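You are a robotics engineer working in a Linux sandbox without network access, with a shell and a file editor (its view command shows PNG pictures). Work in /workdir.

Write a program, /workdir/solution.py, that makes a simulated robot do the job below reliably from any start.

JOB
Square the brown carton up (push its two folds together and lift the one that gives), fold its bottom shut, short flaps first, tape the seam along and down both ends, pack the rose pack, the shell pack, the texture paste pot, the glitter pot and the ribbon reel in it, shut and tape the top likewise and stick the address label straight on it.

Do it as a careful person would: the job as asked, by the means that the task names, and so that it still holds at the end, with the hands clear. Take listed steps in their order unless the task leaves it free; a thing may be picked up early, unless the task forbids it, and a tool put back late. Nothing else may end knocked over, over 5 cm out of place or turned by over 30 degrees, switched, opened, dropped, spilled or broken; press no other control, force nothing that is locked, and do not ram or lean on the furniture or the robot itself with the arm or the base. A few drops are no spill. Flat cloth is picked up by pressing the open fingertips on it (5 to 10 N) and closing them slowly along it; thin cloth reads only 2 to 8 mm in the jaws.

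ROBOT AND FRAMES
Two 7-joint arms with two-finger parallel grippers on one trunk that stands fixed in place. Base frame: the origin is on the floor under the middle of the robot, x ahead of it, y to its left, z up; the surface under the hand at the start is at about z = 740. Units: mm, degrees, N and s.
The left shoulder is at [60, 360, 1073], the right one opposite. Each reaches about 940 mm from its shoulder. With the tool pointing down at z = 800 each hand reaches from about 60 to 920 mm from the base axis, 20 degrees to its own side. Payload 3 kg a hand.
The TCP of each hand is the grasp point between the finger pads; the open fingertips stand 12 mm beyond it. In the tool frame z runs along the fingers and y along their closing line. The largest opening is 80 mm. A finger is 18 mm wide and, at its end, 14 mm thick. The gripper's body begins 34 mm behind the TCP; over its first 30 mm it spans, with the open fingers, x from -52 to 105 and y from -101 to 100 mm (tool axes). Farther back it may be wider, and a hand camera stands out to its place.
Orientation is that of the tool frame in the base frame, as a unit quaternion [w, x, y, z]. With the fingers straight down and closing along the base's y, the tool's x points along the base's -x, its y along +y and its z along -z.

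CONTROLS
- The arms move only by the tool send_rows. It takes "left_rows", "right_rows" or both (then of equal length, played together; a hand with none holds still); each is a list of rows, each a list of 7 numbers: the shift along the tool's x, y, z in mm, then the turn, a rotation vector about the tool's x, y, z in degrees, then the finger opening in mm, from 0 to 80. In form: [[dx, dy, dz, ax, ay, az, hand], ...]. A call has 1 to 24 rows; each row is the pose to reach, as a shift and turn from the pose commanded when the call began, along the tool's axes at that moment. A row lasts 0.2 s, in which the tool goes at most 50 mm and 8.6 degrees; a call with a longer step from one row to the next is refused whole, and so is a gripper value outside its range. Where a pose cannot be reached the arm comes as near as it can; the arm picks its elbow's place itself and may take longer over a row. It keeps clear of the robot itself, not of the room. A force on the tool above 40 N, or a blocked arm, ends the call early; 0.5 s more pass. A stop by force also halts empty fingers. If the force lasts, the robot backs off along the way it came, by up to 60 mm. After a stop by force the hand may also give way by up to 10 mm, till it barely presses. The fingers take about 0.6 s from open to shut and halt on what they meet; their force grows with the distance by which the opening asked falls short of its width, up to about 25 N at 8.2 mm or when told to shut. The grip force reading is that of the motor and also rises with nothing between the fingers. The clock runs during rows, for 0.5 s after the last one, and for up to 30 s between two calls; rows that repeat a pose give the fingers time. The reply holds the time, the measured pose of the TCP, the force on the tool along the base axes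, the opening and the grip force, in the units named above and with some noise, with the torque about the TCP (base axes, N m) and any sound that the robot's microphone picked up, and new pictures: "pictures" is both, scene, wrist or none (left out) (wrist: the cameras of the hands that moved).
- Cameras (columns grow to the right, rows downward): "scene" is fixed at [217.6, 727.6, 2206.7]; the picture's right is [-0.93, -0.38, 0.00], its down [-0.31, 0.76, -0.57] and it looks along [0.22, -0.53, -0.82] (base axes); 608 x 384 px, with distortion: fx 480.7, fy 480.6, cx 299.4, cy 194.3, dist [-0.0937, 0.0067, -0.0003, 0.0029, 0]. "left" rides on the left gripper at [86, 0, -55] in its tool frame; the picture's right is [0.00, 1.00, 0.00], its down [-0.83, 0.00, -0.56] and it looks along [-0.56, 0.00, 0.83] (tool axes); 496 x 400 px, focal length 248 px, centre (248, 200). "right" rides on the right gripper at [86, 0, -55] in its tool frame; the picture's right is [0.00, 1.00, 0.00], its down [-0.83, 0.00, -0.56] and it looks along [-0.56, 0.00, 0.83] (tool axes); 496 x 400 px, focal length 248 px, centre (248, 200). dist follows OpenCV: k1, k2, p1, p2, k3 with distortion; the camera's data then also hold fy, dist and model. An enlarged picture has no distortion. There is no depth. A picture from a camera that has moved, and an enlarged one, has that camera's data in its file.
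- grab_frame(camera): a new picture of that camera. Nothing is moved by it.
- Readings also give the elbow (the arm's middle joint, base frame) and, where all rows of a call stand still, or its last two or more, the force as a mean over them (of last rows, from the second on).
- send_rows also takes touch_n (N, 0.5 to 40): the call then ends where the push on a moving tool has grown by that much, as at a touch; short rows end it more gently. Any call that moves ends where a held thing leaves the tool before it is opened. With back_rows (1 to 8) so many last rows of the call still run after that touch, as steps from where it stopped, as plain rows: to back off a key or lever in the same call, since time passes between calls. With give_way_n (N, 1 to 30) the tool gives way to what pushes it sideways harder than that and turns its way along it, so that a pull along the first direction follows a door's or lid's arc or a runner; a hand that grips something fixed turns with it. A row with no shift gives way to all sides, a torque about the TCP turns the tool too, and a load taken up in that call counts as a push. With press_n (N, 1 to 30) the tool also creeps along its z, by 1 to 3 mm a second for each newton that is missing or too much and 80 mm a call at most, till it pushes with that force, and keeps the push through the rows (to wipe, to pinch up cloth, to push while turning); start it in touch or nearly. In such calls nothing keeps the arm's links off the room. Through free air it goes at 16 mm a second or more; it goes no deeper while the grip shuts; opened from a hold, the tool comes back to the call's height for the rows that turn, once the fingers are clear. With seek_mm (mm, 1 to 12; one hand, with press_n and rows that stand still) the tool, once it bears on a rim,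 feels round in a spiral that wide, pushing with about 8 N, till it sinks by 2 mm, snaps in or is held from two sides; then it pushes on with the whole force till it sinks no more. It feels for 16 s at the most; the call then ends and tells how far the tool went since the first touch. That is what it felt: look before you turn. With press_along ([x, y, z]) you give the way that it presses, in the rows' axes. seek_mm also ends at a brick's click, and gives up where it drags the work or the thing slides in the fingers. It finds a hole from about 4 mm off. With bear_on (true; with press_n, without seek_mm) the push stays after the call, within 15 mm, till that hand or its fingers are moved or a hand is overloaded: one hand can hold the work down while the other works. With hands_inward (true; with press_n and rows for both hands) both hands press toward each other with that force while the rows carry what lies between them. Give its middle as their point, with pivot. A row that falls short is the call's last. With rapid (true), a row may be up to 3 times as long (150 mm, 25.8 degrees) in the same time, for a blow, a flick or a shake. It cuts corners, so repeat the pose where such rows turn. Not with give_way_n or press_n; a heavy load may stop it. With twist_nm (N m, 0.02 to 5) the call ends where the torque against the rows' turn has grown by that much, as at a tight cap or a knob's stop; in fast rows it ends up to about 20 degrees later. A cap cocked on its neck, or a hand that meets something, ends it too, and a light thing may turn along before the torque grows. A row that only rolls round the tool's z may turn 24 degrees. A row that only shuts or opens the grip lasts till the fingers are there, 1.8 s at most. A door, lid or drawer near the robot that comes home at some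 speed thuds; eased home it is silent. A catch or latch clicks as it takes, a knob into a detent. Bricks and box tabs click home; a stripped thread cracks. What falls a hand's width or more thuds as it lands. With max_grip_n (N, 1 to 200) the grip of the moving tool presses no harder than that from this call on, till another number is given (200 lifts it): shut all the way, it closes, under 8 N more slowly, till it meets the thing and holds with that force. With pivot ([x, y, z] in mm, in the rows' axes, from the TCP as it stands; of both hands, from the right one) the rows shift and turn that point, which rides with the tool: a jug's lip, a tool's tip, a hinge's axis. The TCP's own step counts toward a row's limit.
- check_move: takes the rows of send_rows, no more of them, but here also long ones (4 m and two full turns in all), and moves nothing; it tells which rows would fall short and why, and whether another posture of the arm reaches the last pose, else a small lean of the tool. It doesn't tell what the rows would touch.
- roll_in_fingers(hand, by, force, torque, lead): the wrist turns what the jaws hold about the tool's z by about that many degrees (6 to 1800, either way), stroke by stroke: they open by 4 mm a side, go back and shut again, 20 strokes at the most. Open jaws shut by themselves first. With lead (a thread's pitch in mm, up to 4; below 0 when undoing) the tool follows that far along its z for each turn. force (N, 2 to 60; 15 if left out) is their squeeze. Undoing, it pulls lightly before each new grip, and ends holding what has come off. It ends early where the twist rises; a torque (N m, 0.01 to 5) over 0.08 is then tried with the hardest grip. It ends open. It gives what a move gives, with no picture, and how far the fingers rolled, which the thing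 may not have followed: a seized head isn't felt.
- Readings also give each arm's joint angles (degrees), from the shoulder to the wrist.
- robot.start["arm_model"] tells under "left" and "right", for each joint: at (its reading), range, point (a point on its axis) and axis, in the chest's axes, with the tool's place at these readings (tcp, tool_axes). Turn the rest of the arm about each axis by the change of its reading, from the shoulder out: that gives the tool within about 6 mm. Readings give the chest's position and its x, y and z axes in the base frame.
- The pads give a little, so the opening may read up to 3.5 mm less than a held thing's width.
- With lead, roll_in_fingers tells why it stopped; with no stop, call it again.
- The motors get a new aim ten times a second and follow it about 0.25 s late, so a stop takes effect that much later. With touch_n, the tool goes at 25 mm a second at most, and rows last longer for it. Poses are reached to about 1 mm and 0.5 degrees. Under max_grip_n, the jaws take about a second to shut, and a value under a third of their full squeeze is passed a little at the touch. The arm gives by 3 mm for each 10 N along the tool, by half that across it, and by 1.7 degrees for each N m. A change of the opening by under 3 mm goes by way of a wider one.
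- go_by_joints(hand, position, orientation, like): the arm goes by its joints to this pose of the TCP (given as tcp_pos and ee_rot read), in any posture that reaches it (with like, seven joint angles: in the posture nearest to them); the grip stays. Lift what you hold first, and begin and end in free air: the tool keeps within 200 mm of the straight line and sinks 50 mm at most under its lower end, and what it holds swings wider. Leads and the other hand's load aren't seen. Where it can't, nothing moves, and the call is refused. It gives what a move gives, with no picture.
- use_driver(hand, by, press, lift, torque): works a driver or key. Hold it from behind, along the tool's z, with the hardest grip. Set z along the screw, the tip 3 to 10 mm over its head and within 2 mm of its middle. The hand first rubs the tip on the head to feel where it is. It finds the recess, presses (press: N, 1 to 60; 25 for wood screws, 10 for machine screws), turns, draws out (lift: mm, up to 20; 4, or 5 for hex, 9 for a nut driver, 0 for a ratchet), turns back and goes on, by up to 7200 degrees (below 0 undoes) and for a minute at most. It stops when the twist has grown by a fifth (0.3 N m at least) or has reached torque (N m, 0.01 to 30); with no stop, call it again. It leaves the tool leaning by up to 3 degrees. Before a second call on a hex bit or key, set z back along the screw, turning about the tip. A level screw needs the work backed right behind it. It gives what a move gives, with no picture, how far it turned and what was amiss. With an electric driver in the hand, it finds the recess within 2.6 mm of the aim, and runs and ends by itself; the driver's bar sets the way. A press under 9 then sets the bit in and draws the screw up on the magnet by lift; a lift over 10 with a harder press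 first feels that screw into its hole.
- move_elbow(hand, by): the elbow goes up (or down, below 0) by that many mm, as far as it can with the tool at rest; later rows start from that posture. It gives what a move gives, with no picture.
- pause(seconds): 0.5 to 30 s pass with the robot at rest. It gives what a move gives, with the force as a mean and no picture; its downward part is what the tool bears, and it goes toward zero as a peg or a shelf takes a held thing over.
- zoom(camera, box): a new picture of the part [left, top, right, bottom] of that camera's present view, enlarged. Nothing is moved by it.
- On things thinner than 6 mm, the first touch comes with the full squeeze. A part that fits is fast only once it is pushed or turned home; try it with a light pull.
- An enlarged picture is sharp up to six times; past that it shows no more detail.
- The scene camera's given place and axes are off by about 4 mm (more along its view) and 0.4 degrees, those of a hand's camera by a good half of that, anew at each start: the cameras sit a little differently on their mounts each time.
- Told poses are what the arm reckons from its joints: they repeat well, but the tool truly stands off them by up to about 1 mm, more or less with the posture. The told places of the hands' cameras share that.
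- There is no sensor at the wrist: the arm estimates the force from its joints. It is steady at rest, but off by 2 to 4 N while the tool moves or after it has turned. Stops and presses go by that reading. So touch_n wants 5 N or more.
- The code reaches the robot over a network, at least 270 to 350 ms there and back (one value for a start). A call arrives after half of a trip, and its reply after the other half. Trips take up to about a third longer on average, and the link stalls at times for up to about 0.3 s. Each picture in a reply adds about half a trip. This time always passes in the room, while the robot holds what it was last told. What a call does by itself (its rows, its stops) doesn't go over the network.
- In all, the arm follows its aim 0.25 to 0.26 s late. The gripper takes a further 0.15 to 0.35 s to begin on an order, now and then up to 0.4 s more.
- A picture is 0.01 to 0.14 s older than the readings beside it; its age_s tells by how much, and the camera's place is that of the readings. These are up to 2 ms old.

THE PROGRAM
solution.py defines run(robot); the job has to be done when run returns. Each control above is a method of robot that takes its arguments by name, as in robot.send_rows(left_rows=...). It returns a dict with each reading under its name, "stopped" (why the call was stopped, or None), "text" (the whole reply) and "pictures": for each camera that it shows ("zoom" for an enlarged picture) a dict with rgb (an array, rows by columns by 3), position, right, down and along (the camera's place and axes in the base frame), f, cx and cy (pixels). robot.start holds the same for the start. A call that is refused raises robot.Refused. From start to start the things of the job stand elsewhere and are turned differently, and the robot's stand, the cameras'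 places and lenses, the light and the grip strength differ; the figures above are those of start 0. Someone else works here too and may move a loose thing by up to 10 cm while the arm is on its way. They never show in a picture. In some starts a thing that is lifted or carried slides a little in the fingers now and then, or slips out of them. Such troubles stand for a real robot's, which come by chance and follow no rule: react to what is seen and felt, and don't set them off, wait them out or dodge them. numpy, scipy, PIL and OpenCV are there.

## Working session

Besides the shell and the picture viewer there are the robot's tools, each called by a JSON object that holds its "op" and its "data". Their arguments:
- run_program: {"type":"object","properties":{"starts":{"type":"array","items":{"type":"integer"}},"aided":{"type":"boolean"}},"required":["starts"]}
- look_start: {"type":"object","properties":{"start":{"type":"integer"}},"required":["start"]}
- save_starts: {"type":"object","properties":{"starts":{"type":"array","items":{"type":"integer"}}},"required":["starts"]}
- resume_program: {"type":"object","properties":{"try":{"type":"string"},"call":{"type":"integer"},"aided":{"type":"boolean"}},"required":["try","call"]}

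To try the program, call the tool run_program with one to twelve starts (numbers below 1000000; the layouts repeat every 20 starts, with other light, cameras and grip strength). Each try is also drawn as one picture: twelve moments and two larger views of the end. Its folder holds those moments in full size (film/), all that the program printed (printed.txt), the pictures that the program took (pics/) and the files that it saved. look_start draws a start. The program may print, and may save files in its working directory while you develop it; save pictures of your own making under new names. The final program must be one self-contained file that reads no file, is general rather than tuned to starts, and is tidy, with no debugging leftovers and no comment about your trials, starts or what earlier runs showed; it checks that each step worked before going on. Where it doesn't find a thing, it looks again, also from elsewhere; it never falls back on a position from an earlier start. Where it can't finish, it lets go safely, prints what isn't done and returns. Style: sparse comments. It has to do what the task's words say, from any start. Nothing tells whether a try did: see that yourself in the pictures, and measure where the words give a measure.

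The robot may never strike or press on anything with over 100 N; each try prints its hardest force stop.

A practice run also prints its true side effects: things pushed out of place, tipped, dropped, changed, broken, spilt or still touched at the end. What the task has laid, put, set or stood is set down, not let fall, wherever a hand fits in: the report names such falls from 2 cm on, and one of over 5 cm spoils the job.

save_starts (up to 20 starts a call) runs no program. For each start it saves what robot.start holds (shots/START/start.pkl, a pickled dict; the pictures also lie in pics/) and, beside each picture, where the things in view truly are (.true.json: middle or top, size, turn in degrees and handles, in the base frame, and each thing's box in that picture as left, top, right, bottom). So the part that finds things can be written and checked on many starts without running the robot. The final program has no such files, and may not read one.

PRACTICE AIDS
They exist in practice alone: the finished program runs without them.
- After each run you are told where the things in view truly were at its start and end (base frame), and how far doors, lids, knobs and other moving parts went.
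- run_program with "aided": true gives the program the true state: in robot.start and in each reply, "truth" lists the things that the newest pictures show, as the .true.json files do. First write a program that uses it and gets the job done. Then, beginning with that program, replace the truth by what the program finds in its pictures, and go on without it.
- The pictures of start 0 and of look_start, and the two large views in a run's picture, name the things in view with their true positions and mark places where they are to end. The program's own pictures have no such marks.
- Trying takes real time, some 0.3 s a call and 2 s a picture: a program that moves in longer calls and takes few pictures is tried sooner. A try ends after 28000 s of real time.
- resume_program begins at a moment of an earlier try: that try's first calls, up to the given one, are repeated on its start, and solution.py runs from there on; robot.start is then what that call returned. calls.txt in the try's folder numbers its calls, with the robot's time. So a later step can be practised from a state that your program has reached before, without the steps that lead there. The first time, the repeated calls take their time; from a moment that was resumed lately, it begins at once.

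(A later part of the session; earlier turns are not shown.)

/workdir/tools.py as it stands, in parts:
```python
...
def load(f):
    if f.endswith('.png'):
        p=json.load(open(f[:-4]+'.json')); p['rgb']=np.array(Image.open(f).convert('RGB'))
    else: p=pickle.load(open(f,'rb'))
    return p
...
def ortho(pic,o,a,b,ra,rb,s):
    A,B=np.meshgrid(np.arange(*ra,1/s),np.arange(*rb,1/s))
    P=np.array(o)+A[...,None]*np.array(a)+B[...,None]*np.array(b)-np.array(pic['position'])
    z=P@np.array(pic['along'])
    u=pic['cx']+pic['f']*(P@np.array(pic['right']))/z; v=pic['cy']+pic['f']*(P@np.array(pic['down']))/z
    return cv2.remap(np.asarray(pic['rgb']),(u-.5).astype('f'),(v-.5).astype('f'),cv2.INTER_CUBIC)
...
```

{"op": "run_program", "data": {"starts": [10,11,12,13,14,15,16,17,18,19], "aided": true}}

```text
start 10: the program crashed; ended at 7 s after 5 calls; force stops 0; side effects: none; picture: runs/027_start10/film.png
truly, at the start (base frame, mm): brown carton middle [552.0, -224.0, 742.0], turned -104.0 degrees; rose pack middle [474.0, 108.0, 761.0], turned -90.0 degrees; brown carton inside top [509.0, -213.0, 813.0], turned -104.0 degrees; shell pack middle [475.0, -12.0, 759.0], turned -90.0 degrees; texture paste pot middle [564.0, 128.0, 766.0], turned -90.0 degrees; glitter pot middle [564.0, 48.0, 765.0], turned -90.0 degrees; ribbon reel middle [565.0, -32.0, 759.0], turned -90.0 degrees; address label middle [674.0, 60.0, 815.0], turned -73.0 degrees; brown carton back wall middle [518.0, -360.0, 751.0], turned to 178.0 degrees (shut 90.0, open 0.0); brown carton right wall middle [511.0, -389.0, 744.0], turned to 2.0 degrees (shut 90.0, open 0.0); brown carton back top flap middle [602.0, -381.0, 751.0], turned to 0.0 degrees (shut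 90.0, open 0.0); brown carton back bottom flap middle [435.0, -339.0, 751.0], turned to 0.0 degrees (shut 90.0, open 0.0); brown carton right top flap middle [591.0, -409.0, 744.0], turned to -0.0 degrees (shut 90.0, open 0.0); brown carton right bottom flap middle [431.0, -369.0, 744.0], turned to -0.0 degrees (shut 90.0, open 0.0); brown carton left wall middle [560.0, -195.0, 748.0], turned to 2.0 degrees (shut 90.0, open 0.0); brown carton front top flap middle [636.0, -245.0, 742.0], turned to 0.0 degrees (shut 90.0, open 0.0)
truly, at the end (base frame, mm): brown carton middle [552.0, -224.0, 742.0], turned -104.0 degrees; rose pack middle [474.0, 108.0, 761.0], turned -90.0 degrees; brown carton inside top [509.0, -213.0, 813.0], turned -104.0 degrees; shell pack middle [475.0, -12.0, 759.0], turned -90.0 degrees; texture paste pot middle [564.0, 128.0, 766.0], turned -90.0 degrees; glitter pot middle [564.0, 48.0, 765.0], turned -90.0 degrees; ribbon reel middle [565.0, -32.0, 759.0], turned -90.0 degrees; address label middle [674.0, 60.0, 815.0], turned -73.0 degrees; order board middle [519.0, 48.0, 743.0], turned -90.0 degrees; label feeder middle [711.0, 71.0, 777.0], turned -73.0 degrees; brown carton left bottom flap middle [480.0, -175.0, 748.0], turned to 0.0 degrees (shut 90.0, open 0.0); brown carton left wall middle [560.0, -195.0, 748.0], turned to 2.0 degrees (shut 90.0, open 0.0); brown carton front bottom flap middle [469.0, -203.0, 742.0], turned to 0.0 degrees (shut 90.0, open 0.0); brown carton left top flap middle [640.0, -215.0, 748.0], turned to 0.0 degrees (shut 90.0, open 0.0); brown carton front top flap middle [636.0, -245.0, 742.0], turned to 0.0 degrees (shut 90.0, open 0.0)
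truly, parts that move: brown carton back wall turns from 90 (shut) to 0 (open) degrees: 178 at the start, 178 to 178 on the way, 178 at the end; brown carton right wall turns from 90 (shut) to 0 (open) degrees: 2 at the start, 2 to 2 on the way, 2 at the end; brown carton back top flap turns from 90 (shut) to 0 (open) degrees: 0 at the start, 0 to 0 on the way, 0 at the end; brown carton back bottom flap turns from 90 (shut) to 0 (open) degrees: 0 at the start, 0 to 0 on the way, 0 at the end; brown carton right top flap turns from 90 (shut) to 0 (open) degrees: -0 at the start, -0 to -0 on the way, -0 at the end; brown carton right bottom flap turns from 90 (shut) to 0 (open) degrees: -0 at the start, -0 to -0 on the way, -0 at the end; brown carton left wall turns from 90 (shut) to 0 (open) degrees: 2 at the start, 2 to 2 on the way, 2 at the end; brown carton front top flap turns from 90 (shut) to 0 (open) degrees: 0 at the start, 0 to 0 on the way, 0 at the end
  return _methods._mean(a, axis=axis, dtype=dtype,
  ret = ret.dtype.type(ret / rcount)
Traceback (most recent call last):
  File "solution.py", line 319, in run
    A.path({'left':[over(mid('address label'),300)],'right':[over(mid('teal tape gun'),350)]},hold=1); shot('left','b1'); shot('right','b2')
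                                                             ~~~~^^^^^^^^^^^^^^^^^^^^^^^^^^
  File "solution.py", line 315, in over
    return vec(p[0],p[1],740+hgt)-R@vec(86,0,-55),R
               ~^^^
IndexError: invalid index to scalar variable.

start 11: the program crashed; ended at 7 s after 5 calls; force stops 0; side effects: none; picture: runs/027_start11/film.png
truly, at the start (base frame, mm): brown carton middle [618.0, -166.0, 742.0], turned -103.0 degrees; rose pack middle [527.0, 223.0, 761.0], turned -92.0 degrees; brown carton inside top [574.0, -156.0, 813.0], turned -103.0 degrees; shell pack middle [524.0, 103.0, 759.0], turned -92.0 degrees; texture paste pot middle [617.0, 240.0, 766.0], turned -92.0 degrees; glitter pot middle [615.0, 160.0, 765.0], turned -92.0 degrees; ribbon reel middle [613.0, 80.0, 759.0], turned -92.0 degrees; address label middle [773.0, 106.0, 815.0], turned -65.0 degrees; brown carton left wall middle [624.0, -136.0, 748.0], turned to 2.0 degrees (shut 90.0, open 0.0); brown carton left top flap middle [705.0, -154.0, 748.0], turned to 0.0 degrees (shut 90.0, open 0.0); brown carton front top flap middle [702.0, -184.0, 742.0], turned to 0.0 degrees (shut 90.0, open 0.0); brown carton back wall middle [587.0, -302.0, 751.0], turned to 178.0 degrees (shut 90.0, open 0.0); brown carton back top flap middle [671.0, -321.0, 751.0], turned to 0.0 degrees (shut 90.0, open 0.0); brown carton right wall middle [580.0, -332.0, 744.0], turned to 2.0 degrees (shut 90.0, open 0.0); brown carton right top flap middle [661.0, -350.0, 744.0], turned to -0.0 degrees (shut 90.0, open 0.0); brown carton left bottom flap middle [544.0, -118.0, 748.0], turned to 0.0 degrees (shut 90.0, open 0.0)
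truly, at the end (base frame, mm): brown carton middle [618.0, -166.0, 742.0], turned -103.0 degrees; rose pack middle [527.0, 223.0, 761.0], turned -92.0 degrees; brown carton inside top [574.0, -156.0, 813.0], turned -103.0 degrees; shell pack middle [524.0, 103.0, 759.0], turned -92.0 degrees; texture paste pot middle [617.0, 240.0, 766.0], turned -92.0 degrees; glitter pot middle [615.0, 160.0, 765.0], turned -92.0 degrees; ribbon reel middle [613.0, 80.0, 759.0], turned -92.0 degrees; address label middle [773.0, 106.0, 815.0], turned -65.0 degrees; order board middle [570.0, 161.0, 743.0], turned -92.0 degrees; label feeder middle [807.0, 122.0, 777.0], turned -65.0 degrees; brown carton left bottom flap middle [544.0, -118.0, 748.0], turned to 0.0 degrees (shut 90.0, open 0.0); brown carton left wall middle [624.0, -136.0, 748.0], turned to 2.0 degrees (shut 90.0, open 0.0); brown carton front bottom flap middle [533.0, -147.0, 742.0], turned to 0.0 degrees (shut 90.0, open 0.0); brown carton left top flap middle [705.0, -154.0, 748.0], turned to 0.0 degrees (shut 90.0, open 0.0); brown carton front top flap middle [702.0, -184.0, 742.0], turned to 0.0 degrees (shut 90.0, open 0.0)
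truly, parts that move: brown carton left wall turns from 90 (shut) to 0 (open) degrees: 2 at the start, 2 to 2 on the way, 2 at the end; brown carton left top flap turns from 90 (shut) to 0 (open) degrees: 0 at the start, 0 to 0 on the way, 0 at the end; brown carton front top flap turns from 90 (shut) to 0 (open) degrees: 0 at the start, 0 to 0 on the way, 0 at the end; brown carton back wall turns from 90 (shut) to 0 (open) degrees: 178 at the start, 178 to 178 on the way, 178 at the end; brown carton back top flap turns from 90 (shut) to 0 (open) degrees: 0 at the start, 0 to 0 on the way, 0 at the end; brown carton right wall turns from 90 (shut) to 0 (open) degrees: 2 at the start, 2 to 2 on the way, 2 at the end; brown carton right top flap turns from 90 (shut) to 0 (open) degrees: -0 at the start, -0 to -0 on the way, -0 at the end; brown carton left bottom flap turns from 90 (shut) to 0 (open) degrees: 0 at the start, 0 to 0 on the way, 0 at the end
  return _methods._mean(a, axis=axis, dtype=dtype,
  ret = ret.dtype.type(ret / rcount)
Traceback (most recent call last):
  File "solution.py", line 319, in run
    A.path({'left':[over(mid('address label'),300)],'right':[over(mid('teal tape gun'),350)]},hold=1); shot('left','b1'); shot('right','b2')
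                                                             ~~~~^^^^^^^^^^^^^^^^^^^^^^^^^^
  File "solution.py", line 315, in over
    return vec(p[0],p[1],740+hgt)-R@vec(86,0,-55),R
               ~^^^
IndexError: invalid index to scalar variable.

start 12: the program crashed; ended at 8 s after 5 calls; force stops 0; side effects: none; picture: runs/027_start12/film.png
truly, at the start (base frame, mm): brown carton middle [680.0, -123.0, 742.0], turned -98.0 degrees; rose pack middle [557.0, 225.0, 761.0], turned -104.0 degrees; brown carton inside top [636.0, -117.0, 813.0], turned -98.0 degrees; shell pack middle [528.0, 108.0, 759.0], turned -104.0 degrees; texture paste pot middle [649.0, 222.0, 766.0], turned -104.0 degrees; glitter pot middle [630.0, 144.0, 765.0], turned -104.0 degrees; ribbon reel middle [610.0, 67.0, 759.0], turned -104.0 degrees; address label middle [789.0, 167.0, 815.0], turned -85.0 degrees; order board middle [586.0, 155.0, 743.0], turned -104.0 degrees; brown carton back bottom flap middle [575.0, -250.0, 751.0], turned to 0.0 degrees (shut 90.0, open 0.0); brown carton back wall middle [660.0, -262.0, 751.0], turned to 178.0 degrees (shut 90.0, open 0.0); brown carton right bottom flap middle [574.0, -280.0, 744.0], turned to -0.0 degrees (shut 90.0, open 0.0); brown carton right wall middle [656.0, -292.0, 744.0], turned to 2.0 degrees (shut 90.0, open 0.0); brown carton front bottom flap middle [595.0, -111.0, 742.0], turned to 0.0 degrees (shut 90.0, open 0.0); brown carton left bottom flap middle [603.0, -82.0, 748.0], turned to 0.0 degrees (shut 90.0, open 0.0); brown carton left wall middle [684.0, -94.0, 748.0], turned to 2.0 degrees (shut 90.0, open 0.0)
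truly, at the end (base frame, mm): brown carton middle [680.0, -123.0, 742.0], turned -98.0 degrees; rose pack middle [557.0, 225.0, 761.0], turned -104.0 degrees; brown carton inside top [636.0, -117.0, 813.0], turned -98.0 degrees; shell pack middle [528.0, 108.0, 759.0], turned -104.0 degrees; texture paste pot middle [649.0, 222.0, 766.0], turned -104.0 degrees; glitter pot middle [630.0, 144.0, 765.0], turned -104.0 degrees; ribbon reel middle [610.0, 67.0, 759.0], turned -104.0 degrees; address label middle [789.0, 167.0, 815.0], turned -85.0 degrees; order board middle [586.0, 155.0, 743.0], turned -104.0 degrees; label feeder middle [827.0, 170.0, 777.0], turned -85.0 degrees; brown carton left bottom flap middle [603.0, -82.0, 748.0], turned to 0.0 degrees (shut 90.0, open 0.0); brown carton left wall middle [684.0, -94.0, 748.0], turned to 2.0 degrees (shut 90.0, open 0.0); brown carton front bottom flap middle [595.0, -111.0, 742.0], turned to 0.0 degrees (shut 90.0, open 0.0); brown carton left top flap middle [766.0, -105.0, 748.0], turned to 0.0 degrees (shut 90.0, open 0.0); brown carton front top flap middle [766.0, -136.0, 742.0], turned to 0.0 degrees (shut 90.0, open 0.0)
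truly, parts that move: brown carton back bottom flap turns from 90 (shut) to 0 (open) degrees: 0 at the start, 0 to 0 on the way, 0 at the end; brown carton back wall turns from 90 (shut) to 0 (open) degrees: 178 at the start, 178 to 178 on the way, 178 at the end; brown carton right bottom flap turns from 90 (shut) to 0 (open) degrees: -0 at the start, -0 to -0 on the way, -0 at the end; brown carton right wall turns from 90 (shut) to 0 (open) degrees: 2 at the start, 2 to 2 on the way, 2 at the end; brown carton front bottom flap turns from 90 (shut) to 0 (open) degrees: 0 at the start, 0 to 0 on the way, 0 at the end; brown carton left bottom flap turns from 90 (shut) to 0 (open) degrees: 0 at the start, 0 to 0 on the way, 0 at the end; brown carton left wall turns from 90 (shut) to 0 (open) degrees: 2 at the start, 2 to 2 on the way, 2 at the end; brown carton left top flap turns from 90 (shut) to 0 (open) degrees: 0 at the start, 0 to 0 on the way, 0 at the end
  return _methods._mean(a, axis=axis, dtype=dtype,
  ret = ret.dtype.type(ret / rcount)
Traceback (most recent call last):
  File "solution.py", line 319, in run
    A.path({'left':[over(mid('address label'),300)],'right':[over(mid('teal tape gun'),350)]},hold=1); shot('left','b1'); shot('right','b2')
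                                                             ~~~~^^^^^^^^^^^^^^^^^^^^^^^^^^
  File "solution.py", line 315, in over
    return vec(p[0],p[1],740+hgt)-R@vec(86,0,-55),R
               ~^^^
IndexError: invalid index to scalar variable.

start 13: the program crashed; ended at 7 s after 5 calls; force stops 0; side effects: none; picture: runs/027_start13/film.png
truly, at the start (base frame, mm): brown carton middle [640.0, -146.0, 742.0], turned -98.0 degrees; rose pack middle [623.0, 145.0, 761.0], turned 97.0 degrees; brown carton inside top [595.0, -140.0, 813.0], turned -98.0 degrees; shell pack middle [609.0, 264.0, 759.0], turned 97.0 degrees; texture paste pot middle [536.0, 114.0, 766.0], turned 97.0 degrees; glitter pot middle [527.0, 194.0, 765.0], turned 97.0 degrees; ribbon reel middle [517.0, 273.0, 759.0], turned 97.0 degrees; address label middle [723.0, 138.0, 815.0], turned -83.0 degrees; brown carton back wall middle [620.0, -284.0, 751.0], turned to 178.0 degrees (shut 90.0, open 0.0); brown carton back bottom flap middle [535.0, -272.0, 751.0], turned to 0.0 degrees (shut 90.0, open 0.0); brown carton back top flap middle [706.0, -296.0, 751.0], turned to 0.0 degrees (shut 90.0, open 0.0); order board middle [571.0, 199.0, 743.0], turned 97.0 degrees; brown carton left wall middle [644.0, -116.0, 748.0], turned to 2.0 degrees (shut 90.0, open 0.0); brown carton front bottom flap middle [554.0, -134.0, 742.0], turned to 0.0 degrees (shut 90.0, open 0.0); brown carton front top flap middle [725.0, -157.0, 742.0], turned to 0.0 degrees (shut 90.0, open 0.0); brown carton left bottom flap middle [562.0, -105.0, 748.0], turned to 0.0 degrees (shut 90.0, open 0.0)
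truly, at the end (base frame, mm): brown carton middle [640.0, -146.0, 742.0], turned -98.0 degrees; rose pack middle [623.0, 145.0, 761.0], turned 97.0 degrees; brown carton inside top [595.0, -140.0, 813.0], turned -98.0 degrees; shell pack middle [609.0, 264.0, 759.0], turned 97.0 degrees; texture paste pot middle [536.0, 114.0, 766.0], turned 97.0 degrees; glitter pot middle [527.0, 194.0, 765.0], turned 97.0 degrees; ribbon reel middle [517.0, 273.0, 759.0], turned 97.0 degrees; address label middle [723.0, 138.0, 815.0], turned -83.0 degrees; label feeder middle [760.0, 143.0, 777.0], turned -83.0 degrees; order board middle [571.0, 199.0, 743.0], turned 97.0 degrees; brown carton left bottom flap middle [562.0, -105.0, 748.0], turned to 0.0 degrees (shut 90.0, open 0.0); brown carton left wall middle [644.0, -116.0, 748.0], turned to 2.0 degrees (shut 90.0, open 0.0); brown carton left top flap middle [725.0, -127.0, 748.0], turned to 0.0 degrees (shut 90.0, open 0.0); brown carton front bottom flap middle [554.0, -134.0, 742.0], turned to 0.0 degrees (shut 90.0, open 0.0); brown carton front top flap middle [725.0, -157.0, 742.0], turned to 0.0 degrees (shut 90.0, open 0.0)
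truly, parts that move: brown carton back wall turns from 90 (shut) to 0 (open) degrees: 178 at the start, 178 to 178 on the way, 178 at the end; brown carton back bottom flap turns from 90 (shut) to 0 (open) degrees: 0 at the start, 0 to 0 on the way, 0 at the end; brown carton back top flap turns from 90 (shut) to 0 (open) degrees: 0 at the start, 0 to 0 on the way, 0 at the end; brown carton left wall turns from 90 (shut) to 0 (open) degrees: 2 at the start, 2 to 2 on the way, 2 at the end; brown carton front bottom flap turns from 90 (shut) to 0 (open) degrees: 0 at the start, 0 to 0 on the way, 0 at the end; brown carton front top flap turns from 90 (shut) to 0 (open) degrees: 0 at the start, 0 to 0 on the way, 0 at the end; brown carton left bottom flap turns from 90 (shut) to 0 (open) degrees: 0 at the start, 0 to 0 on the way, 0 at the end; brown carton left top flap turns from 90 (shut) to 0 (open) degrees: 0 at the start, 0 to 0 on the way, 0 at the end
  return _methods._mean(a, axis=axis, dtype=dtype,
  ret = ret.dtype.type(ret / rcount)
Traceback (most recent call last):
  File "solution.py", line 319, in run
    A.path({'left':[over(mid('address label'),300)],'right':[over(mid('teal tape gun'),350)]},hold=1); shot('left','b1'); shot('right','b2')
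                                                             ~~~~^^^^^^^^^^^^^^^^^^^^^^^^^^
  File "solution.py", line 315, in over
    return vec(p[0],p[1],740+hgt)-R@vec(86,0,-55),R
               ~^^^
IndexError: invalid index to scalar variable.

start 14: the program crashed; ended at 7 s after 5 calls; force stops 0; side effects: none; picture: runs/027_start14/film.png
truly, at the start (base frame, mm): rose pack middle [505.0, 277.0, 761.0], turned 84.0 degrees; brown carton inside top [617.0, -85.0, 813.0], turned 170.0 degrees; shell pack middle [518.0, 396.0, 759.0], turned 84.0 degrees; texture paste pot middle [414.0, 266.0, 766.0], turned 84.0 degrees; glitter pot middle [422.0, 346.0, 765.0], turned 84.0 degrees; ribbon reel middle [430.0, 425.0, 759.0], turned 84.0 degrees; address label middle [600.0, 134.0, 815.0], turned -88.0 degrees; order board middle [467.0, 341.0, 743.0], turned 84.0 degrees; brown carton left top flap middle [624.0, -215.0, 748.0], turned to 0.0 degrees (shut 90.0, open 0.0); brown carton left wall middle [638.0, -134.0, 748.0], turned to 2.0 degrees (shut 90.0, open 0.0); brown carton front top flap middle [594.0, -214.0, 742.0], turned to 0.0 degrees (shut 90.0, open 0.0); brown carton left bottom flap middle [653.0, -53.0, 748.0], turned to 0.0 degrees (shut 90.0, open 0.0); carton leaflet middle [851.0, -35.0, 873.0], turned -84.0 degrees; brown carton front bottom flap middle [624.0, -44.0, 742.0], turned to 0.0 degrees (shut 90.0, open 0.0); brown carton back top flap middle [456.0, -189.0, 751.0], turned to 0.0 degrees (shut 90.0, open 0.0); brown carton back wall middle [471.0, -104.0, 751.0], turned to 178.0 degrees (shut 90.0, open 0.0)
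truly, at the end (base frame, mm): rose pack middle [505.0, 277.0, 761.0], turned 84.0 degrees; brown carton inside top [617.0, -85.0, 813.0], turned 170.0 degrees; shell pack middle [518.0, 396.0, 759.0], turned 84.0 degrees; texture paste pot middle [414.0, 266.0, 766.0], turned 84.0 degrees; glitter pot middle [422.0, 346.0, 765.0], turned 84.0 degrees; ribbon reel middle [430.0, 425.0, 759.0], turned 84.0 degrees; address label middle [600.0, 134.0, 815.0], turned -88.0 degrees; order board middle [467.0, 341.0, 743.0], turned 84.0 degrees; label feeder middle [638.0, 135.0, 777.0], turned -88.0 degrees; brown carton back bottom flap middle [486.0, -19.0, 751.0], turned to 0.0 degrees (shut 90.0, open 0.0)
truly, parts that move: brown carton left top flap turns from 90 (shut) to 0 (open) degrees: 0 at the start, 0 to 0 on the way, 0 at the end; brown carton left wall turns from 90 (shut) to 0 (open) degrees: 2 at the start, 2 to 2 on the way, 2 at the end; brown carton front top flap turns from 90 (shut) to 0 (open) degrees: 0 at the start, 0 to 0 on the way, 0 at the end; brown carton left bottom flap turns from 90 (shut) to 0 (open) degrees: 0 at the start, 0 to 0 on the way, 0 at the end; brown carton front bottom flap turns from 90 (shut) to 0 (open) degrees: 0 at the start, 0 to 0 on the way, 0 at the end; brown carton back top flap turns from 90 (shut) to 0 (open) degrees: 0 at the start, 0 to 0 on the way, 0 at the end; brown carton back wall turns from 90 (shut) to 0 (open) degrees: 178 at the start, 178 to 178 on the way, 178 at the end; brown carton back bottom flap turns from 90 (shut) to 0 (open) degrees: 0 at the start, 0 to 0 on the way, 0 at the end
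  return _methods._mean(a, axis=axis, dtype=dtype,
  ret = ret.dtype.type(ret / rcount)
Traceback (most recent call last):
  File "solution.py", line 319, in run
    A.path({'left':[over(mid('address label'),300)],'right':[over(mid('teal tape gun'),350)]},hold=1); shot('left','b1'); shot('right','b2')
                                                             ~~~~^^^^^^^^^^^^^^^^^^^^^^^^^^
  File "solution.py", line 315, in over
    return vec(p[0],p[1],740+hgt)-R@vec(86,0,-55),R
               ~^^^
IndexError: invalid index to scalar variable.

start 15: the program crashed; ended at 7 s after 5 calls; force stops 0; side effects: none; picture: runs/027_start15/film.png
truly, at the start (base frame, mm): rose pack middle [358.0, 129.0, 761.0], turned -74.0 degrees; brown carton inside top [563.0, -240.0, 813.0], turned 174.0 degrees; shell pack middle [392.0, 14.0, 759.0], turned -74.0 degrees; texture paste pot middle [439.0, 173.0, 766.0], turned -74.0 degrees; glitter pot middle [462.0, 97.0, 765.0], turned -74.0 degrees; ribbon reel middle [484.0, 20.0, 759.0], turned -74.0 degrees; address label middle [643.0, 65.0, 815.0], turned -110.0 degrees; label feeder middle [679.0, 52.0, 777.0], turned -110.0 degrees; brown carton left wall middle [588.0, -288.0, 748.0], turned to 2.0 degrees (shut 90.0, open 0.0); brown carton left top flap middle [579.0, -370.0, 748.0], turned to 0.0 degrees (shut 90.0, open 0.0); brown carton front top flap middle [549.0, -371.0, 742.0], turned to 0.0 degrees (shut 90.0, open 0.0); brown carton back wall middle [419.0, -270.0, 751.0], turned to 178.0 degrees (shut 90.0, open 0.0); brown carton back top flap middle [410.0, -355.0, 751.0], turned to 0.0 degrees (shut 90.0, open 0.0); brown carton left bottom flap middle [597.0, -206.0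, 748.0], turned to 0.0 degrees (shut 90.0, open 0.0); brown carton front bottom flap middle [568.0, -199.0, 742.0], turned to 0.0 degrees (shut 90.0, open 0.0); carton leaflet middle [799.0, -281.0, 873.0], turned -91.0 degrees
truly, at the end (base frame, mm): rose pack middle [358.0, 129.0, 761.0], turned -74.0 degrees; brown carton inside top [563.0, -240.0, 813.0], turned 174.0 degrees; shell pack middle [392.0, 14.0, 759.0], turned -74.0 degrees; texture paste pot middle [439.0, 173.0, 766.0], turned -74.0 degrees; glitter pot middle [462.0, 97.0, 765.0], turned -74.0 degrees; ribbon reel middle [484.0, 20.0, 759.0], turned -74.0 degrees; address label middle [643.0, 65.0, 815.0], turned -110.0 degrees; order board middle [418.0, 84.0, 743.0], turned -74.0 degrees; label feeder middle [679.0, 52.0, 777.0], turned -110.0 degrees; brown carton back bottom flap middle [429.0, -184.0, 751.0], turned to 0.0 degrees (shut 90.0, open 0.0); brown carton right bottom flap middle [398.0, -184.0, 744.0], turned to -0.0 degrees (shut 90.0, open 0.0); brown carton front bottom flap middle [568.0, -199.0, 742.0], turned to 0.0 degrees (shut 90.0, open 0.0); brown carton left bottom flap middle [597.0, -206.0, 748.0], turned to 0.0 degrees (shut 90.0, open 0.0); brown carton back wall middle [419.0, -270.0, 751.0], turned to 178.0 degrees (shut 90.0, open 0.0); brown carton right wall middle [389.0, -266.0, 744.0], turned to 2.0 degrees (shut 90.0, open 0.0)
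truly, parts that move: brown carton left wall turns from 90 (shut) to 0 (open) degrees: 2 at the start, 2 to 2 on the way, 2 at the end; brown carton left top flap turns from 90 (shut) to 0 (open) degrees: 0 at the start, 0 to 0 on the way, 0 at the end; brown carton front top flap turns from 90 (shut) to 0 (open) degrees: 0 at the start, 0 to 0 on the way, 0 at the end; brown carton back wall turns from 90 (shut) to 0 (open) degrees: 178 at the start, 178 to 178 on the way, 178 at the end; brown carton back top flap turns from 90 (shut) to 0 (open) degrees: 0 at the start, 0 to 0 on the way, 0 at the end; brown carton left bottom flap turns from 90 (shut) to 0 (open) degrees: 0 at the start, 0 to 0 on the way, 0 at the end; brown carton front bottom flap turns from 90 (shut) to 0 (open) degrees: 0 at the start, 0 to 0 on the way, 0 at the end; brown carton back bottom flap turns from 90 (shut) to 0 (open) degrees: 0 at the start, 0 to 0 on the way, 0 at the end
  return _methods._mean(a, axis=axis, dtype=dtype,
  ret = ret.dtype.type(ret / rcount)
Traceback (most recent call last):
  File "solution.py", line 319, in run
    A.path({'left':[over(mid('address label'),300)],'right':[over(mid('teal tape gun'),350)]},hold=1); shot('left','b1'); shot('right','b2')
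                                                             ~~~~^^^^^^^^^^^^^^^^^^^^^^^^^^
  File "solution.py", line 315, in over
    return vec(p[0],p[1],740+hgt)-R@vec(86,0,-55),R
               ~^^^
IndexError: invalid index to scalar variable.

start 16: the program crashed; ended at 7 s after 5 calls; force stops 0; side effects: none; picture: runs/027_start16/film.png
truly, at the start (base frame, mm): brown carton middle [557.0, -235.0, 742.0], turned -17.0 degrees; rose pack middle [544.0, 139.0, 761.0], turned 66.0 degrees; brown carton inside top [544.0, -277.0, 813.0], turned -17.0 degrees; shell pack middle [594.0, 248.0, 759.0], turned 66.0 degrees; texture paste pot middle [454.0, 158.0, 766.0], turned 66.0 degrees; glitter pot middle [487.0, 231.0, 765.0], turned 66.0 degrees; ribbon reel middle [520.0, 304.0, 759.0], turned 66.0 degrees; address label middle [714.0, 90.0, 815.0], turned -82.0 degrees; order board middle [528.0, 212.0, 743.0], turned 66.0 degrees; brown carton left bottom flap middle [504.0, -305.0, 748.0], turned to 0.0 degrees (shut 90.0, open 0.0); label feeder middle [751.0, 96.0, 777.0], turned -82.0 degrees; brown carton left wall middle [528.0, -226.0, 748.0], turned to 2.0 degrees (shut 90.0, open 0.0); brown carton front bottom flap middle [532.0, -317.0, 742.0], turned to 0.0 degrees (shut 90.0, open 0.0); brown carton left top flap middle [551.0, -147.0, 748.0], turned to 0.0 degrees (shut 90.0, open 0.0); brown carton front top flap middle [581.0, -152.0, 742.0], turned to 0.0 degrees (shut 90.0, open 0.0); brown carton back bottom flap middle [666.0, -358.0, 751.0], turned to 0.0 degrees (shut 90.0, open 0.0)
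truly, at the end (base frame, mm): brown carton middle [557.0, -235.0, 742.0], turned -17.0 degrees; rose pack middle [544.0, 139.0, 761.0], turned 66.0 degrees; brown carton inside top [544.0, -277.0, 813.0], turned -17.0 degrees; shell pack middle [594.0, 248.0, 759.0], turned 66.0 degrees; texture paste pot middle [454.0, 158.0, 766.0], turned 66.0 degrees; glitter pot middle [487.0, 231.0, 765.0], turned 66.0 degrees; ribbon reel middle [520.0, 304.0, 759.0], turned 66.0 degrees; address label middle [714.0, 90.0, 815.0], turned -82.0 degrees; order board middle [528.0, 212.0, 743.0], turned 66.0 degrees; label feeder middle [751.0, 96.0, 777.0], turned -82.0 degrees; brown carton left top flap middle [551.0, -147.0, 748.0], turned to 0.0 degrees (shut 90.0, open 0.0); brown carton front top flap middle [581.0, -152.0, 742.0], turned to 0.0 degrees (shut 90.0, open 0.0)
truly, parts that move: brown carton left bottom flap turns from 90 (shut) to 0 (open) degrees: 0 at the start, 0 to 0 on the way, 0 at the end; brown carton left wall turns from 90 (shut) to 0 (open) degrees: 2 at the start, 2 to 2 on the way, 2 at the end; brown carton front bottom flap turns from 90 (shut) to 0 (open) degrees: 0 at the start, 0 to 0 on the way, 0 at the end; brown carton left top flap turns from 90 (shut) to 0 (open) degrees: 0 at the start, 0 to 0 on the way, 0 at the end; brown carton front top flap turns from 90 (shut) to 0 (open) degrees: 0 at the start, 0 to 0 on the way, 0 at the end; brown carton back bottom flap turns from 90 (shut) to 0 (open) degrees: 0 at the start, 0 to 0 on the way, 0 at the end
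  return _methods._mean(a, axis=axis, dtype=dtype,
  ret = ret.dtype.type(ret / rcount)
Traceback (most recent call last):
  File "solution.py", line 319, in run
    A.path({'left':[over(mid('address label'),300)],'right':[over(mid('teal tape gun'),350)]},hold=1); shot('left','b1'); shot('right','b2')
                                                             ~~~~^^^^^^^^^^^^^^^^^^^^^^^^^^
  File "solution.py", line 315, in over
    return vec(p[0],p[1],740+hgt)-R@vec(86,0,-55),R
               ~^^^
IndexError: invalid index to scalar variable.

start 17: the program crashed; ended at 7 s after 5 calls; force stops 0; side effects: none; picture: runs/027_start17/film.png
truly, at the start (base frame, mm): brown carton middle [601.0, -227.0, 742.0], turned -76.0 degrees; rose pack middle [469.0, 167.0, 761.0], turned -90.0 degrees; brown carton inside top [557.0, -238.0, 813.0], turned -76.0 degrees; shell pack middle [468.0, 47.0, 759.0], turned -90.0 degrees; texture paste pot middle [560.0, 186.0, 766.0], turned -90.0 degrees; glitter pot middle [559.0, 106.0, 765.0], turned -90.0 degrees; ribbon reel middle [558.0, 26.0, 759.0], turned -90.0 degrees; address label middle [692.0, 57.0, 815.0], turned -108.0 degrees; order board middle [514.0, 107.0, 743.0], turned -90.0 degrees; brown carton back wall middle [634.0, -363.0, 751.0], turned to 178.0 degrees (shut 90.0, open 0.0); brown carton back bottom flap middle [550.0, -384.0, 751.0], turned to 0.0 degrees (shut 90.0, open 0.0); brown carton left wall middle [593.0, -198.0, 748.0], turned to 2.0 degrees (shut 90.0, open 0.0); brown carton front bottom flap middle [517.0, -248.0, 742.0], turned to 0.0 degrees (shut 90.0, open 0.0); brown carton left bottom flap middle [513.0, -218.0, 748.0], turned to 0.0 degrees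 (shut 90.0, open 0.0); label feeder middle [728.0, 45.0, 777.0], turned -108.0 degrees; brown carton back top flap middle [718.0, -343.0, 751.0], turned to 0.0 degrees (shut 90.0, open 0.0)
truly, at the end (base frame, mm): brown carton middle [601.0, -227.0, 742.0], turned -76.0 degrees; rose pack middle [469.0, 167.0, 761.0], turned -90.0 degrees; brown carton inside top [557.0, -238.0, 813.0], turned -76.0 degrees; shell pack middle [468.0, 47.0, 759.0], turned -90.0 degrees; texture paste pot middle [560.0, 186.0, 766.0], turned -90.0 degrees; glitter pot middle [559.0, 106.0, 765.0], turned -90.0 degrees; ribbon reel middle [558.0, 26.0, 759.0], turned -90.0 degrees; address label middle [692.0, 57.0, 815.0], turned -108.0 degrees; order board middle [514.0, 107.0, 743.0], turned -90.0 degrees; label feeder middle [728.0, 45.0, 777.0], turned -108.0 degrees; brown carton left wall middle [593.0, -198.0, 748.0], turned to 2.0 degrees (shut 90.0, open 0.0); brown carton left top flap middle [673.0, -178.0, 748.0], turned to 0.0 degrees (shut 90.0, open 0.0); brown carton left bottom flap middle [513.0, -218.0, 748.0], turned to 0.0 degrees (shut 90.0, open 0.0); brown carton front top flap middle [684.0, -207.0, 742.0], turned to 0.0 degrees (shut 90.0, open 0.0); brown carton front bottom flap middle [517.0, -248.0, 742.0], turned to 0.0 degrees (shut 90.0, open 0.0)
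truly, parts that move: brown carton back wall turns from 90 (shut) to 0 (open) degrees: 178 at the start, 178 to 178 on the way, 178 at the end; brown carton back bottom flap turns from 90 (shut) to 0 (open) degrees: 0 at the start, 0 to 0 on the way, 0 at the end; brown carton left wall turns from 90 (shut) to 0 (open) degrees: 2 at the start, 2 to 2 on the way, 2 at the end; brown carton front bottom flap turns from 90 (shut) to 0 (open) degrees: 0 at the start, 0 to 0 on the way, 0 at the end; brown carton left bottom flap turns from 90 (shut) to 0 (open) degrees: 0 at the start, 0 to 0 on the way, 0 at the end; brown carton back top flap turns from 90 (shut) to 0 (open) degrees: 0 at the start, 0 to 0 on the way, 0 at the end; brown carton left top flap turns from 90 (shut) to 0 (open) degrees: 0 at the start, 0 to 0 on the way, 0 at the end; brown carton front top flap turns from 90 (shut) to 0 (open) degrees: 0 at the start, 0 to 0 on the way, 0 at the end
  return _methods._mean(a, axis=axis, dtype=dtype,
  ret = ret.dtype.type(ret / rcount)
Traceback (most recent call last):
  File "solution.py", line 319, in run
    A.path({'left':[over(mid('address label'),300)],'right':[over(mid('teal tape gun'),350)]},hold=1); shot('left','b1'); shot('right','b2')
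                                                             ~~~~^^^^^^^^^^^^^^^^^^^^^^^^^^
  File "solution.py", line 315, in over
    return vec(p[0],p[1],740+hgt)-R@vec(86,0,-55),R
               ~^^^
IndexError: invalid index to scalar variable.

start 18: the program crashed; ended at 7 s after 5 calls; force stops 0; side effects: none; picture: runs/027_start18/film.png
truly, at the start (base frame, mm): brown carton middle [730.0, -287.0, 742.0], turned -120.0 degrees; rose pack middle [643.0, 4.0, 761.0], turned 88.0 degrees; brown carton inside top [691.0, -265.0, 813.0], turned -120.0 degrees; shell pack middle [648.0, 124.0, 759.0], turned 88.0 degrees; texture paste pot middle [553.0, -12.0, 766.0], turned 88.0 degrees; glitter pot middle [556.0, 68.0, 765.0], turned 88.0 degrees; ribbon reel middle [559.0, 148.0, 759.0], turned 88.0 degrees; address label middle [756.0, -2.0, 815.0], turned -62.0 degrees; order board middle [601.0, 66.0, 743.0], turned 88.0 degrees; brown carton back bottom flap middle [586.0, -366.0, 751.0], turned to 0.0 degrees (shut 90.0, open 0.0); brown carton back wall middle [661.0, -409.0, 751.0], turned to 178.0 degrees (shut 90.0, open 0.0); brown carton back top flap middle [736.0, -451.0, 751.0], turned to 0.0 degrees (shut 90.0, open 0.0); brown carton front bottom flap middle [655.0, -244.0, 742.0], turned to 0.0 degrees (shut 90.0, open 0.0); brown carton left bottom flap middle [673.0, -220.0, 748.0], turned to 0.0 degrees (shut 90.0, open 0.0); label feeder middle [790.0, 15.0, 777.0], turned -62.0 degrees; brown carton left wall middle [745.0, -261.0, 748.0], turned to 2.0 degrees (shut 90.0, open 0.0)
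truly, at the end (base frame, mm): brown carton middle [730.0, -287.0, 742.0], turned -120.0 degrees; rose pack middle [643.0, 4.0, 761.0], turned 88.0 degrees; brown carton inside top [691.0, -265.0, 813.0], turned -120.0 degrees; shell pack middle [648.0, 124.0, 759.0], turned 88.0 degrees; texture paste pot middle [553.0, -12.0, 766.0], turned 88.0 degrees; glitter pot middle [556.0, 68.0, 765.0], turned 88.0 degrees; ribbon reel middle [559.0, 148.0, 759.0], turned 88.0 degrees; address label middle [756.0, -2.0, 815.0], turned -62.0 degrees; label feeder middle [790.0, 15.0, 777.0], turned -62.0 degrees; order board middle [601.0, 66.0, 743.0], turned 88.0 degrees; brown carton left bottom flap middle [673.0, -220.0, 748.0], turned to 0.0 degrees (shut 90.0, open 0.0); brown carton front bottom flap middle [655.0, -244.0, 742.0], turned to 0.0 degrees (shut 90.0, open 0.0); brown carton left wall middle [745.0, -261.0, 748.0], turned to 2.0 degrees (shut 90.0, open 0.0)
truly, parts that move: brown carton back bottom flap turns from 90 (shut) to 0 (open) degrees: 0 at the start, 0 to 0 on the way, 0 at the end; brown carton back wall turns from 90 (shut) to 0 (open) degrees: 178 at the start, 178 to 178 on the way, 178 at the end; brown carton back top flap turns from 90 (shut) to 0 (open) degrees: 0 at the start, 0 to 0 on the way, 0 at the end; brown carton front bottom flap turns from 90 (shut) to 0 (open) degrees: 0 at the start, 0 to 0 on the way, 0 at the end; brown carton left bottom flap turns from 90 (shut) to 0 (open) degrees: 0 at the start, 0 to 0 on the way, 0 at the end; brown carton left wall turns from 90 (shut) to 0 (open) degrees: 2 at the start, 2 to 2 on the way, 2 at the end
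  return _methods._mean(a, axis=axis, dtype=dtype,
  ret = ret.dtype.type(ret / rcount)
Traceback (most recent call last):
  File "solution.py", line 319, in run
    A.path({'left':[over(mid('address label'),300)],'right':[over(mid('teal tape gun'),350)]},hold=1); shot('left','b1'); shot('right','b2')
                                                             ~~~~^^^^^^^^^^^^^^^^^^^^^^^^^^
  File "solution.py", line 315, in over
    return vec(p[0],p[1],740+hgt)-R@vec(86,0,-55),R
               ~^^^
IndexError: invalid index to scalar variable.

start 19: the program crashed; ended at 8 s after 5 calls; force stops 0; side effects: none; picture: runs/027_start19/film.png
truly, at the start (base frame, mm): brown carton middle [503.0, -135.0, 742.0], turned -112.0 degrees; rose pack middle [496.0, 225.0, 761.0], turned 105.0 degrees; brown carton inside top [462.0, -118.0, 813.0], turned -112.0 degrees; shell pack middle [465.0, 341.0, 759.0], turned 105.0 degrees; texture paste pot middle [414.0, 183.0, 766.0], turned 105.0 degrees; glitter pot middle [393.0, 260.0, 765.0], turned 105.0 degrees; ribbon reel middle [373.0, 338.0, 759.0], turned 105.0 degrees; address label middle [597.0, 108.0, 815.0], turned -88.0 degrees; brown carton left wall middle [514.0, -107.0, 748.0], turned to 2.0 degrees (shut 90.0, open 0.0); brown carton left top flap middle [591.0, -138.0, 748.0], turned to 0.0 degrees (shut 90.0, open 0.0); brown carton front top flap middle [583.0, -168.0, 742.0], turned to 0.0 degrees (shut 90.0, open 0.0); brown carton left bottom flap middle [438.0, -75.0, 748.0], turned to 0.0 degrees (shut 90.0, open 0.0); brown carton front bottom flap middle [423.0, -102.0, 742.0], turned to 0.0 degrees (shut 90.0, open 0.0); brown carton back wall middle [450.0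, -264.0, 751.0], turned to 178.0 degrees (shut 90.0, open 0.0); brown carton back top flap middle [529.0, -297.0, 751.0], turned to 0.0 degrees (shut 90.0, open 0.0); order board middle [437.0, 272.0, 743.0], turned 105.0 degrees
truly, at the end (base frame, mm): brown carton middle [503.0, -135.0, 742.0], turned -112.0 degrees; rose pack middle [496.0, 225.0, 761.0], turned 105.0 degrees; brown carton inside top [462.0, -118.0, 813.0], turned -112.0 degrees; shell pack middle [465.0, 341.0, 759.0], turned 105.0 degrees; texture paste pot middle [414.0, 183.0, 766.0], turned 105.0 degrees; glitter pot middle [393.0, 260.0, 765.0], turned 105.0 degrees; ribbon reel middle [373.0, 338.0, 759.0], turned 105.0 degrees; address label middle [597.0, 108.0, 815.0], turned -88.0 degrees; order board middle [437.0, 272.0, 743.0], turned 105.0 degrees; label feeder middle [635.0, 110.0, 777.0], turned -88.0 degrees; brown carton left bottom flap middle [438.0, -75.0, 748.0], turned to 0.0 degrees (shut 90.0, open 0.0); brown carton left wall middle [514.0, -107.0, 748.0], turned to 2.0 degrees (shut 90.0, open 0.0)
truly, parts that move: brown carton left wall turns from 90 (shut) to 0 (open) degrees: 2 at the start, 2 to 2 on the way, 2 at the end; brown carton left top flap turns from 90 (shut) to 0 (open) degrees: 0 at the start, 0 to 0 on the way, 0 at the end; brown carton front top flap turns from 90 (shut) to 0 (open) degrees: 0 at the start, 0 to 0 on the way, 0 at the end; brown carton left bottom flap turns from 90 (shut) to 0 (open) degrees: 0 at the start, 0 to 0 on the way, 0 at the end; brown carton front bottom flap turns from 90 (shut) to 0 (open) degrees: 0 at the start, 0 to 0 on the way, 0 at the end; brown carton back wall turns from 90 (shut) to 0 (open) degrees: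 178 at the start, 178 to 178 on the way, 178 at the end; brown carton back top flap turns from 90 (shut) to 0 (open) degrees: 0 at the start, 0 to 0 on the way, 0 at the end
  return _methods._mean(a, axis=axis, dtype=dtype,
  ret = ret.dtype.type(ret / rcount)
Traceback (most recent call last):
  File "solution.py", line 319, in run
    A.path({'left':[over(mid('address label'),300)],'right':[over(mid('teal tape gun'),350)]},hold=1); shot('left','b1'); shot('right','b2')
                                                             ~~~~^^^^^^^^^^^^^^^^^^^^^^^^^^
  File "solution.py", line 315, in over
    return vec(p[0],p[1],740+hgt)-R@vec(86,0,-55),R
               ~^^^
IndexError: invalid index to scalar variable.
```

```bash
cd /workdir && mkdir -p sv && for s in $(seq 0 19); do d=$(ls -d runs/02[67]_start$s); for n in a0 a1 b0; do cp $d/$n.pkl sv/${n}_$s.pkl; done; done; python3 - <<'E'
from tools import *
ims=[]
for s in range(20):
    o=[]
    for n in ('a0','a1'):
        p=load('sv/%s_%d.pkl'%(n,s))
        o.append(ortho(p,(0,0,740),(0,-1,0),(-1,0,0),(-500,1000),(-1150,-230),0.25))
    im=o[1].copy(); im[:,:150]=o[0][:,:150]
    cv2.putText(im,str(s),(3,14),0,0.5,(255,0,0),2)
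    for x in (400,600,800): cv2.line(im,(0,int((1150-x)/4)),(8,int((1150-x)/4)),(0,0,255))
    for y in (0,-360): cv2.line(im,(int((500-y)/4),220),(int((500-y)/4),230),(0,0,255))
    ims.append(im)
Image.fromarray(np.vstack([np.hstack(ims[i:i+4]) for i in range(0,20,4)])).save('w/a.png')
E
```

```text
(no output)
```

View /workdir/w/a.png

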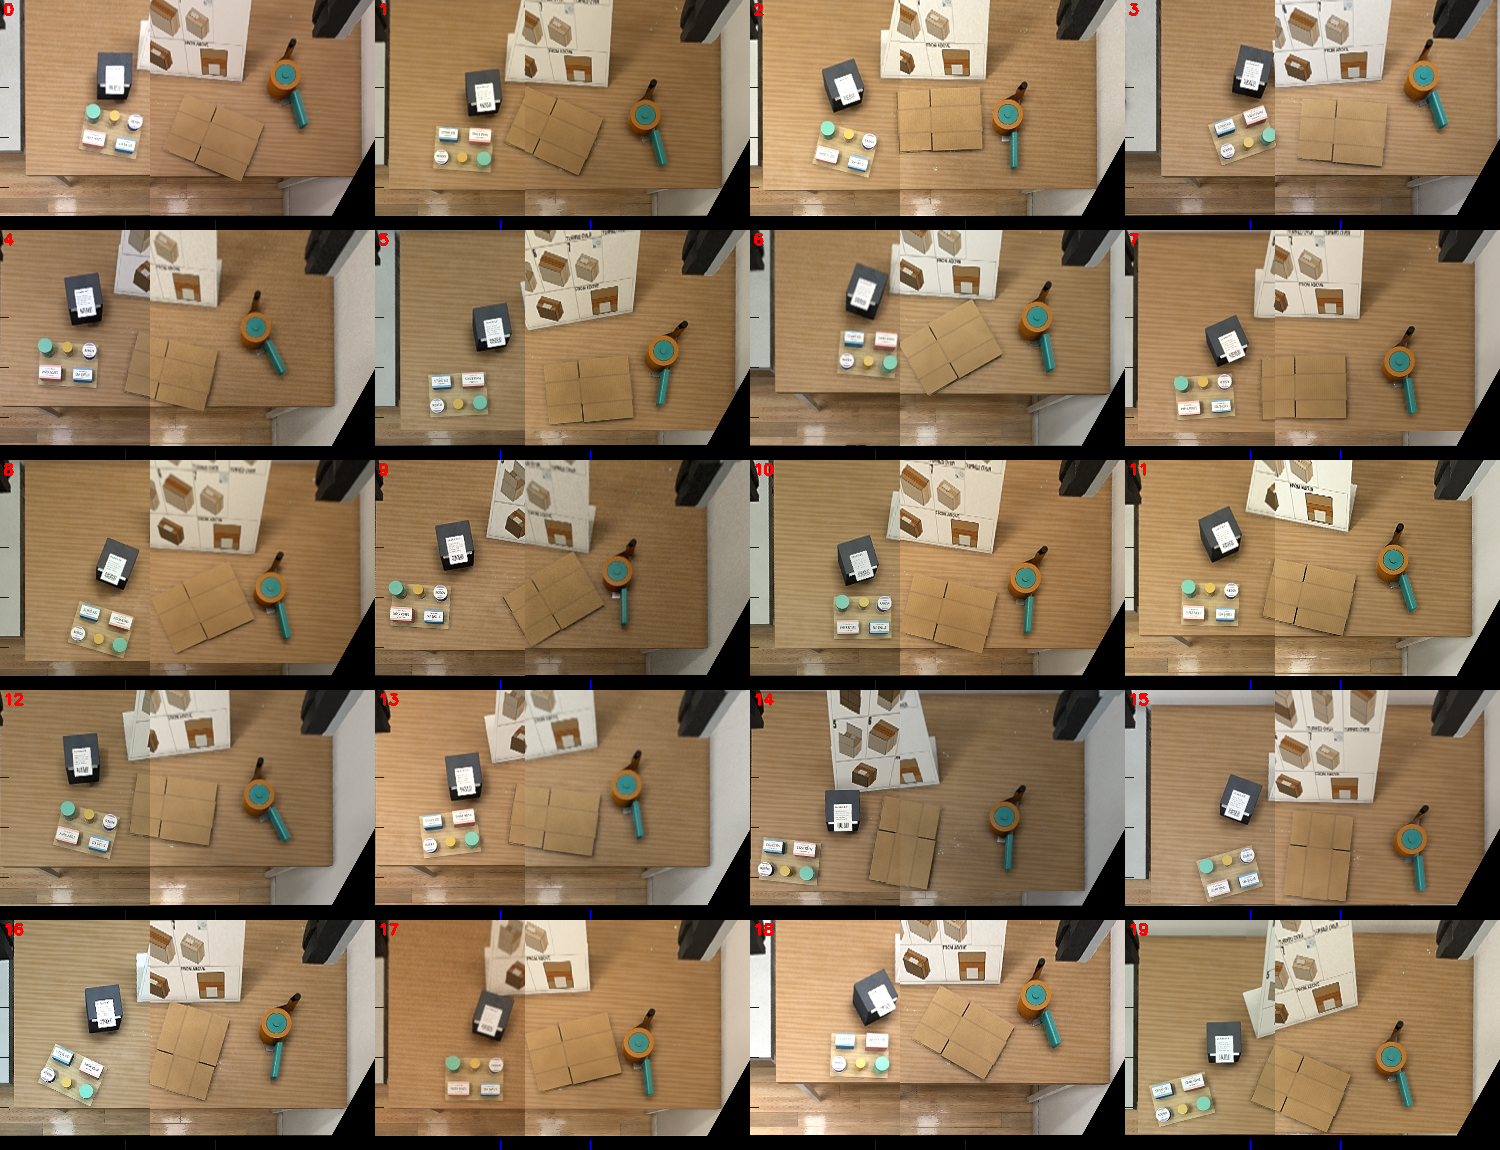

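```bash
cd /workdir && python3 - <<'E'
from tools import *
rows=[]
for s in (0,9,14,17):
    p=load('sv/a1_%d.pkl'%s)
    im=ortho(p,(0,0,750),(0,-1,0),(-1,0,0),(-100,800),(-950,-300),0.4)
    f=np.log(cv2.GaussianBlur(im.astype('f'),(0,0),0.8)+8)
    f-=np.median(f.reshape(-1,3),axis=0)
    g=lambda a,k:np.repeat(np.clip(128+k*a,0,255).astype('u1')[...,None],3,2)
    rows.append(np.hstack([im,g(f[...,0]-f[...,1],900),g(f[...,2]-f[...,1],900),g(2*f[...,1]-f[...,0]-f[...,2],900)]))
Image.fromarray(np.vstack(rows)).save('w/a.png')
ims=[cv2.resize(np.asarray(load('sv/b0_%d.pkl'%s)['rgb'])[40:300,100:400],None,fx=1,fy=1) for s in (0,3,5,9,14,16,17,18)]
Image.fromarray(np.vstack([np.hstack(ims[:4]),np.hstack(ims[4:])])).save('w/b.png')
E
```

```text
(no output)
```

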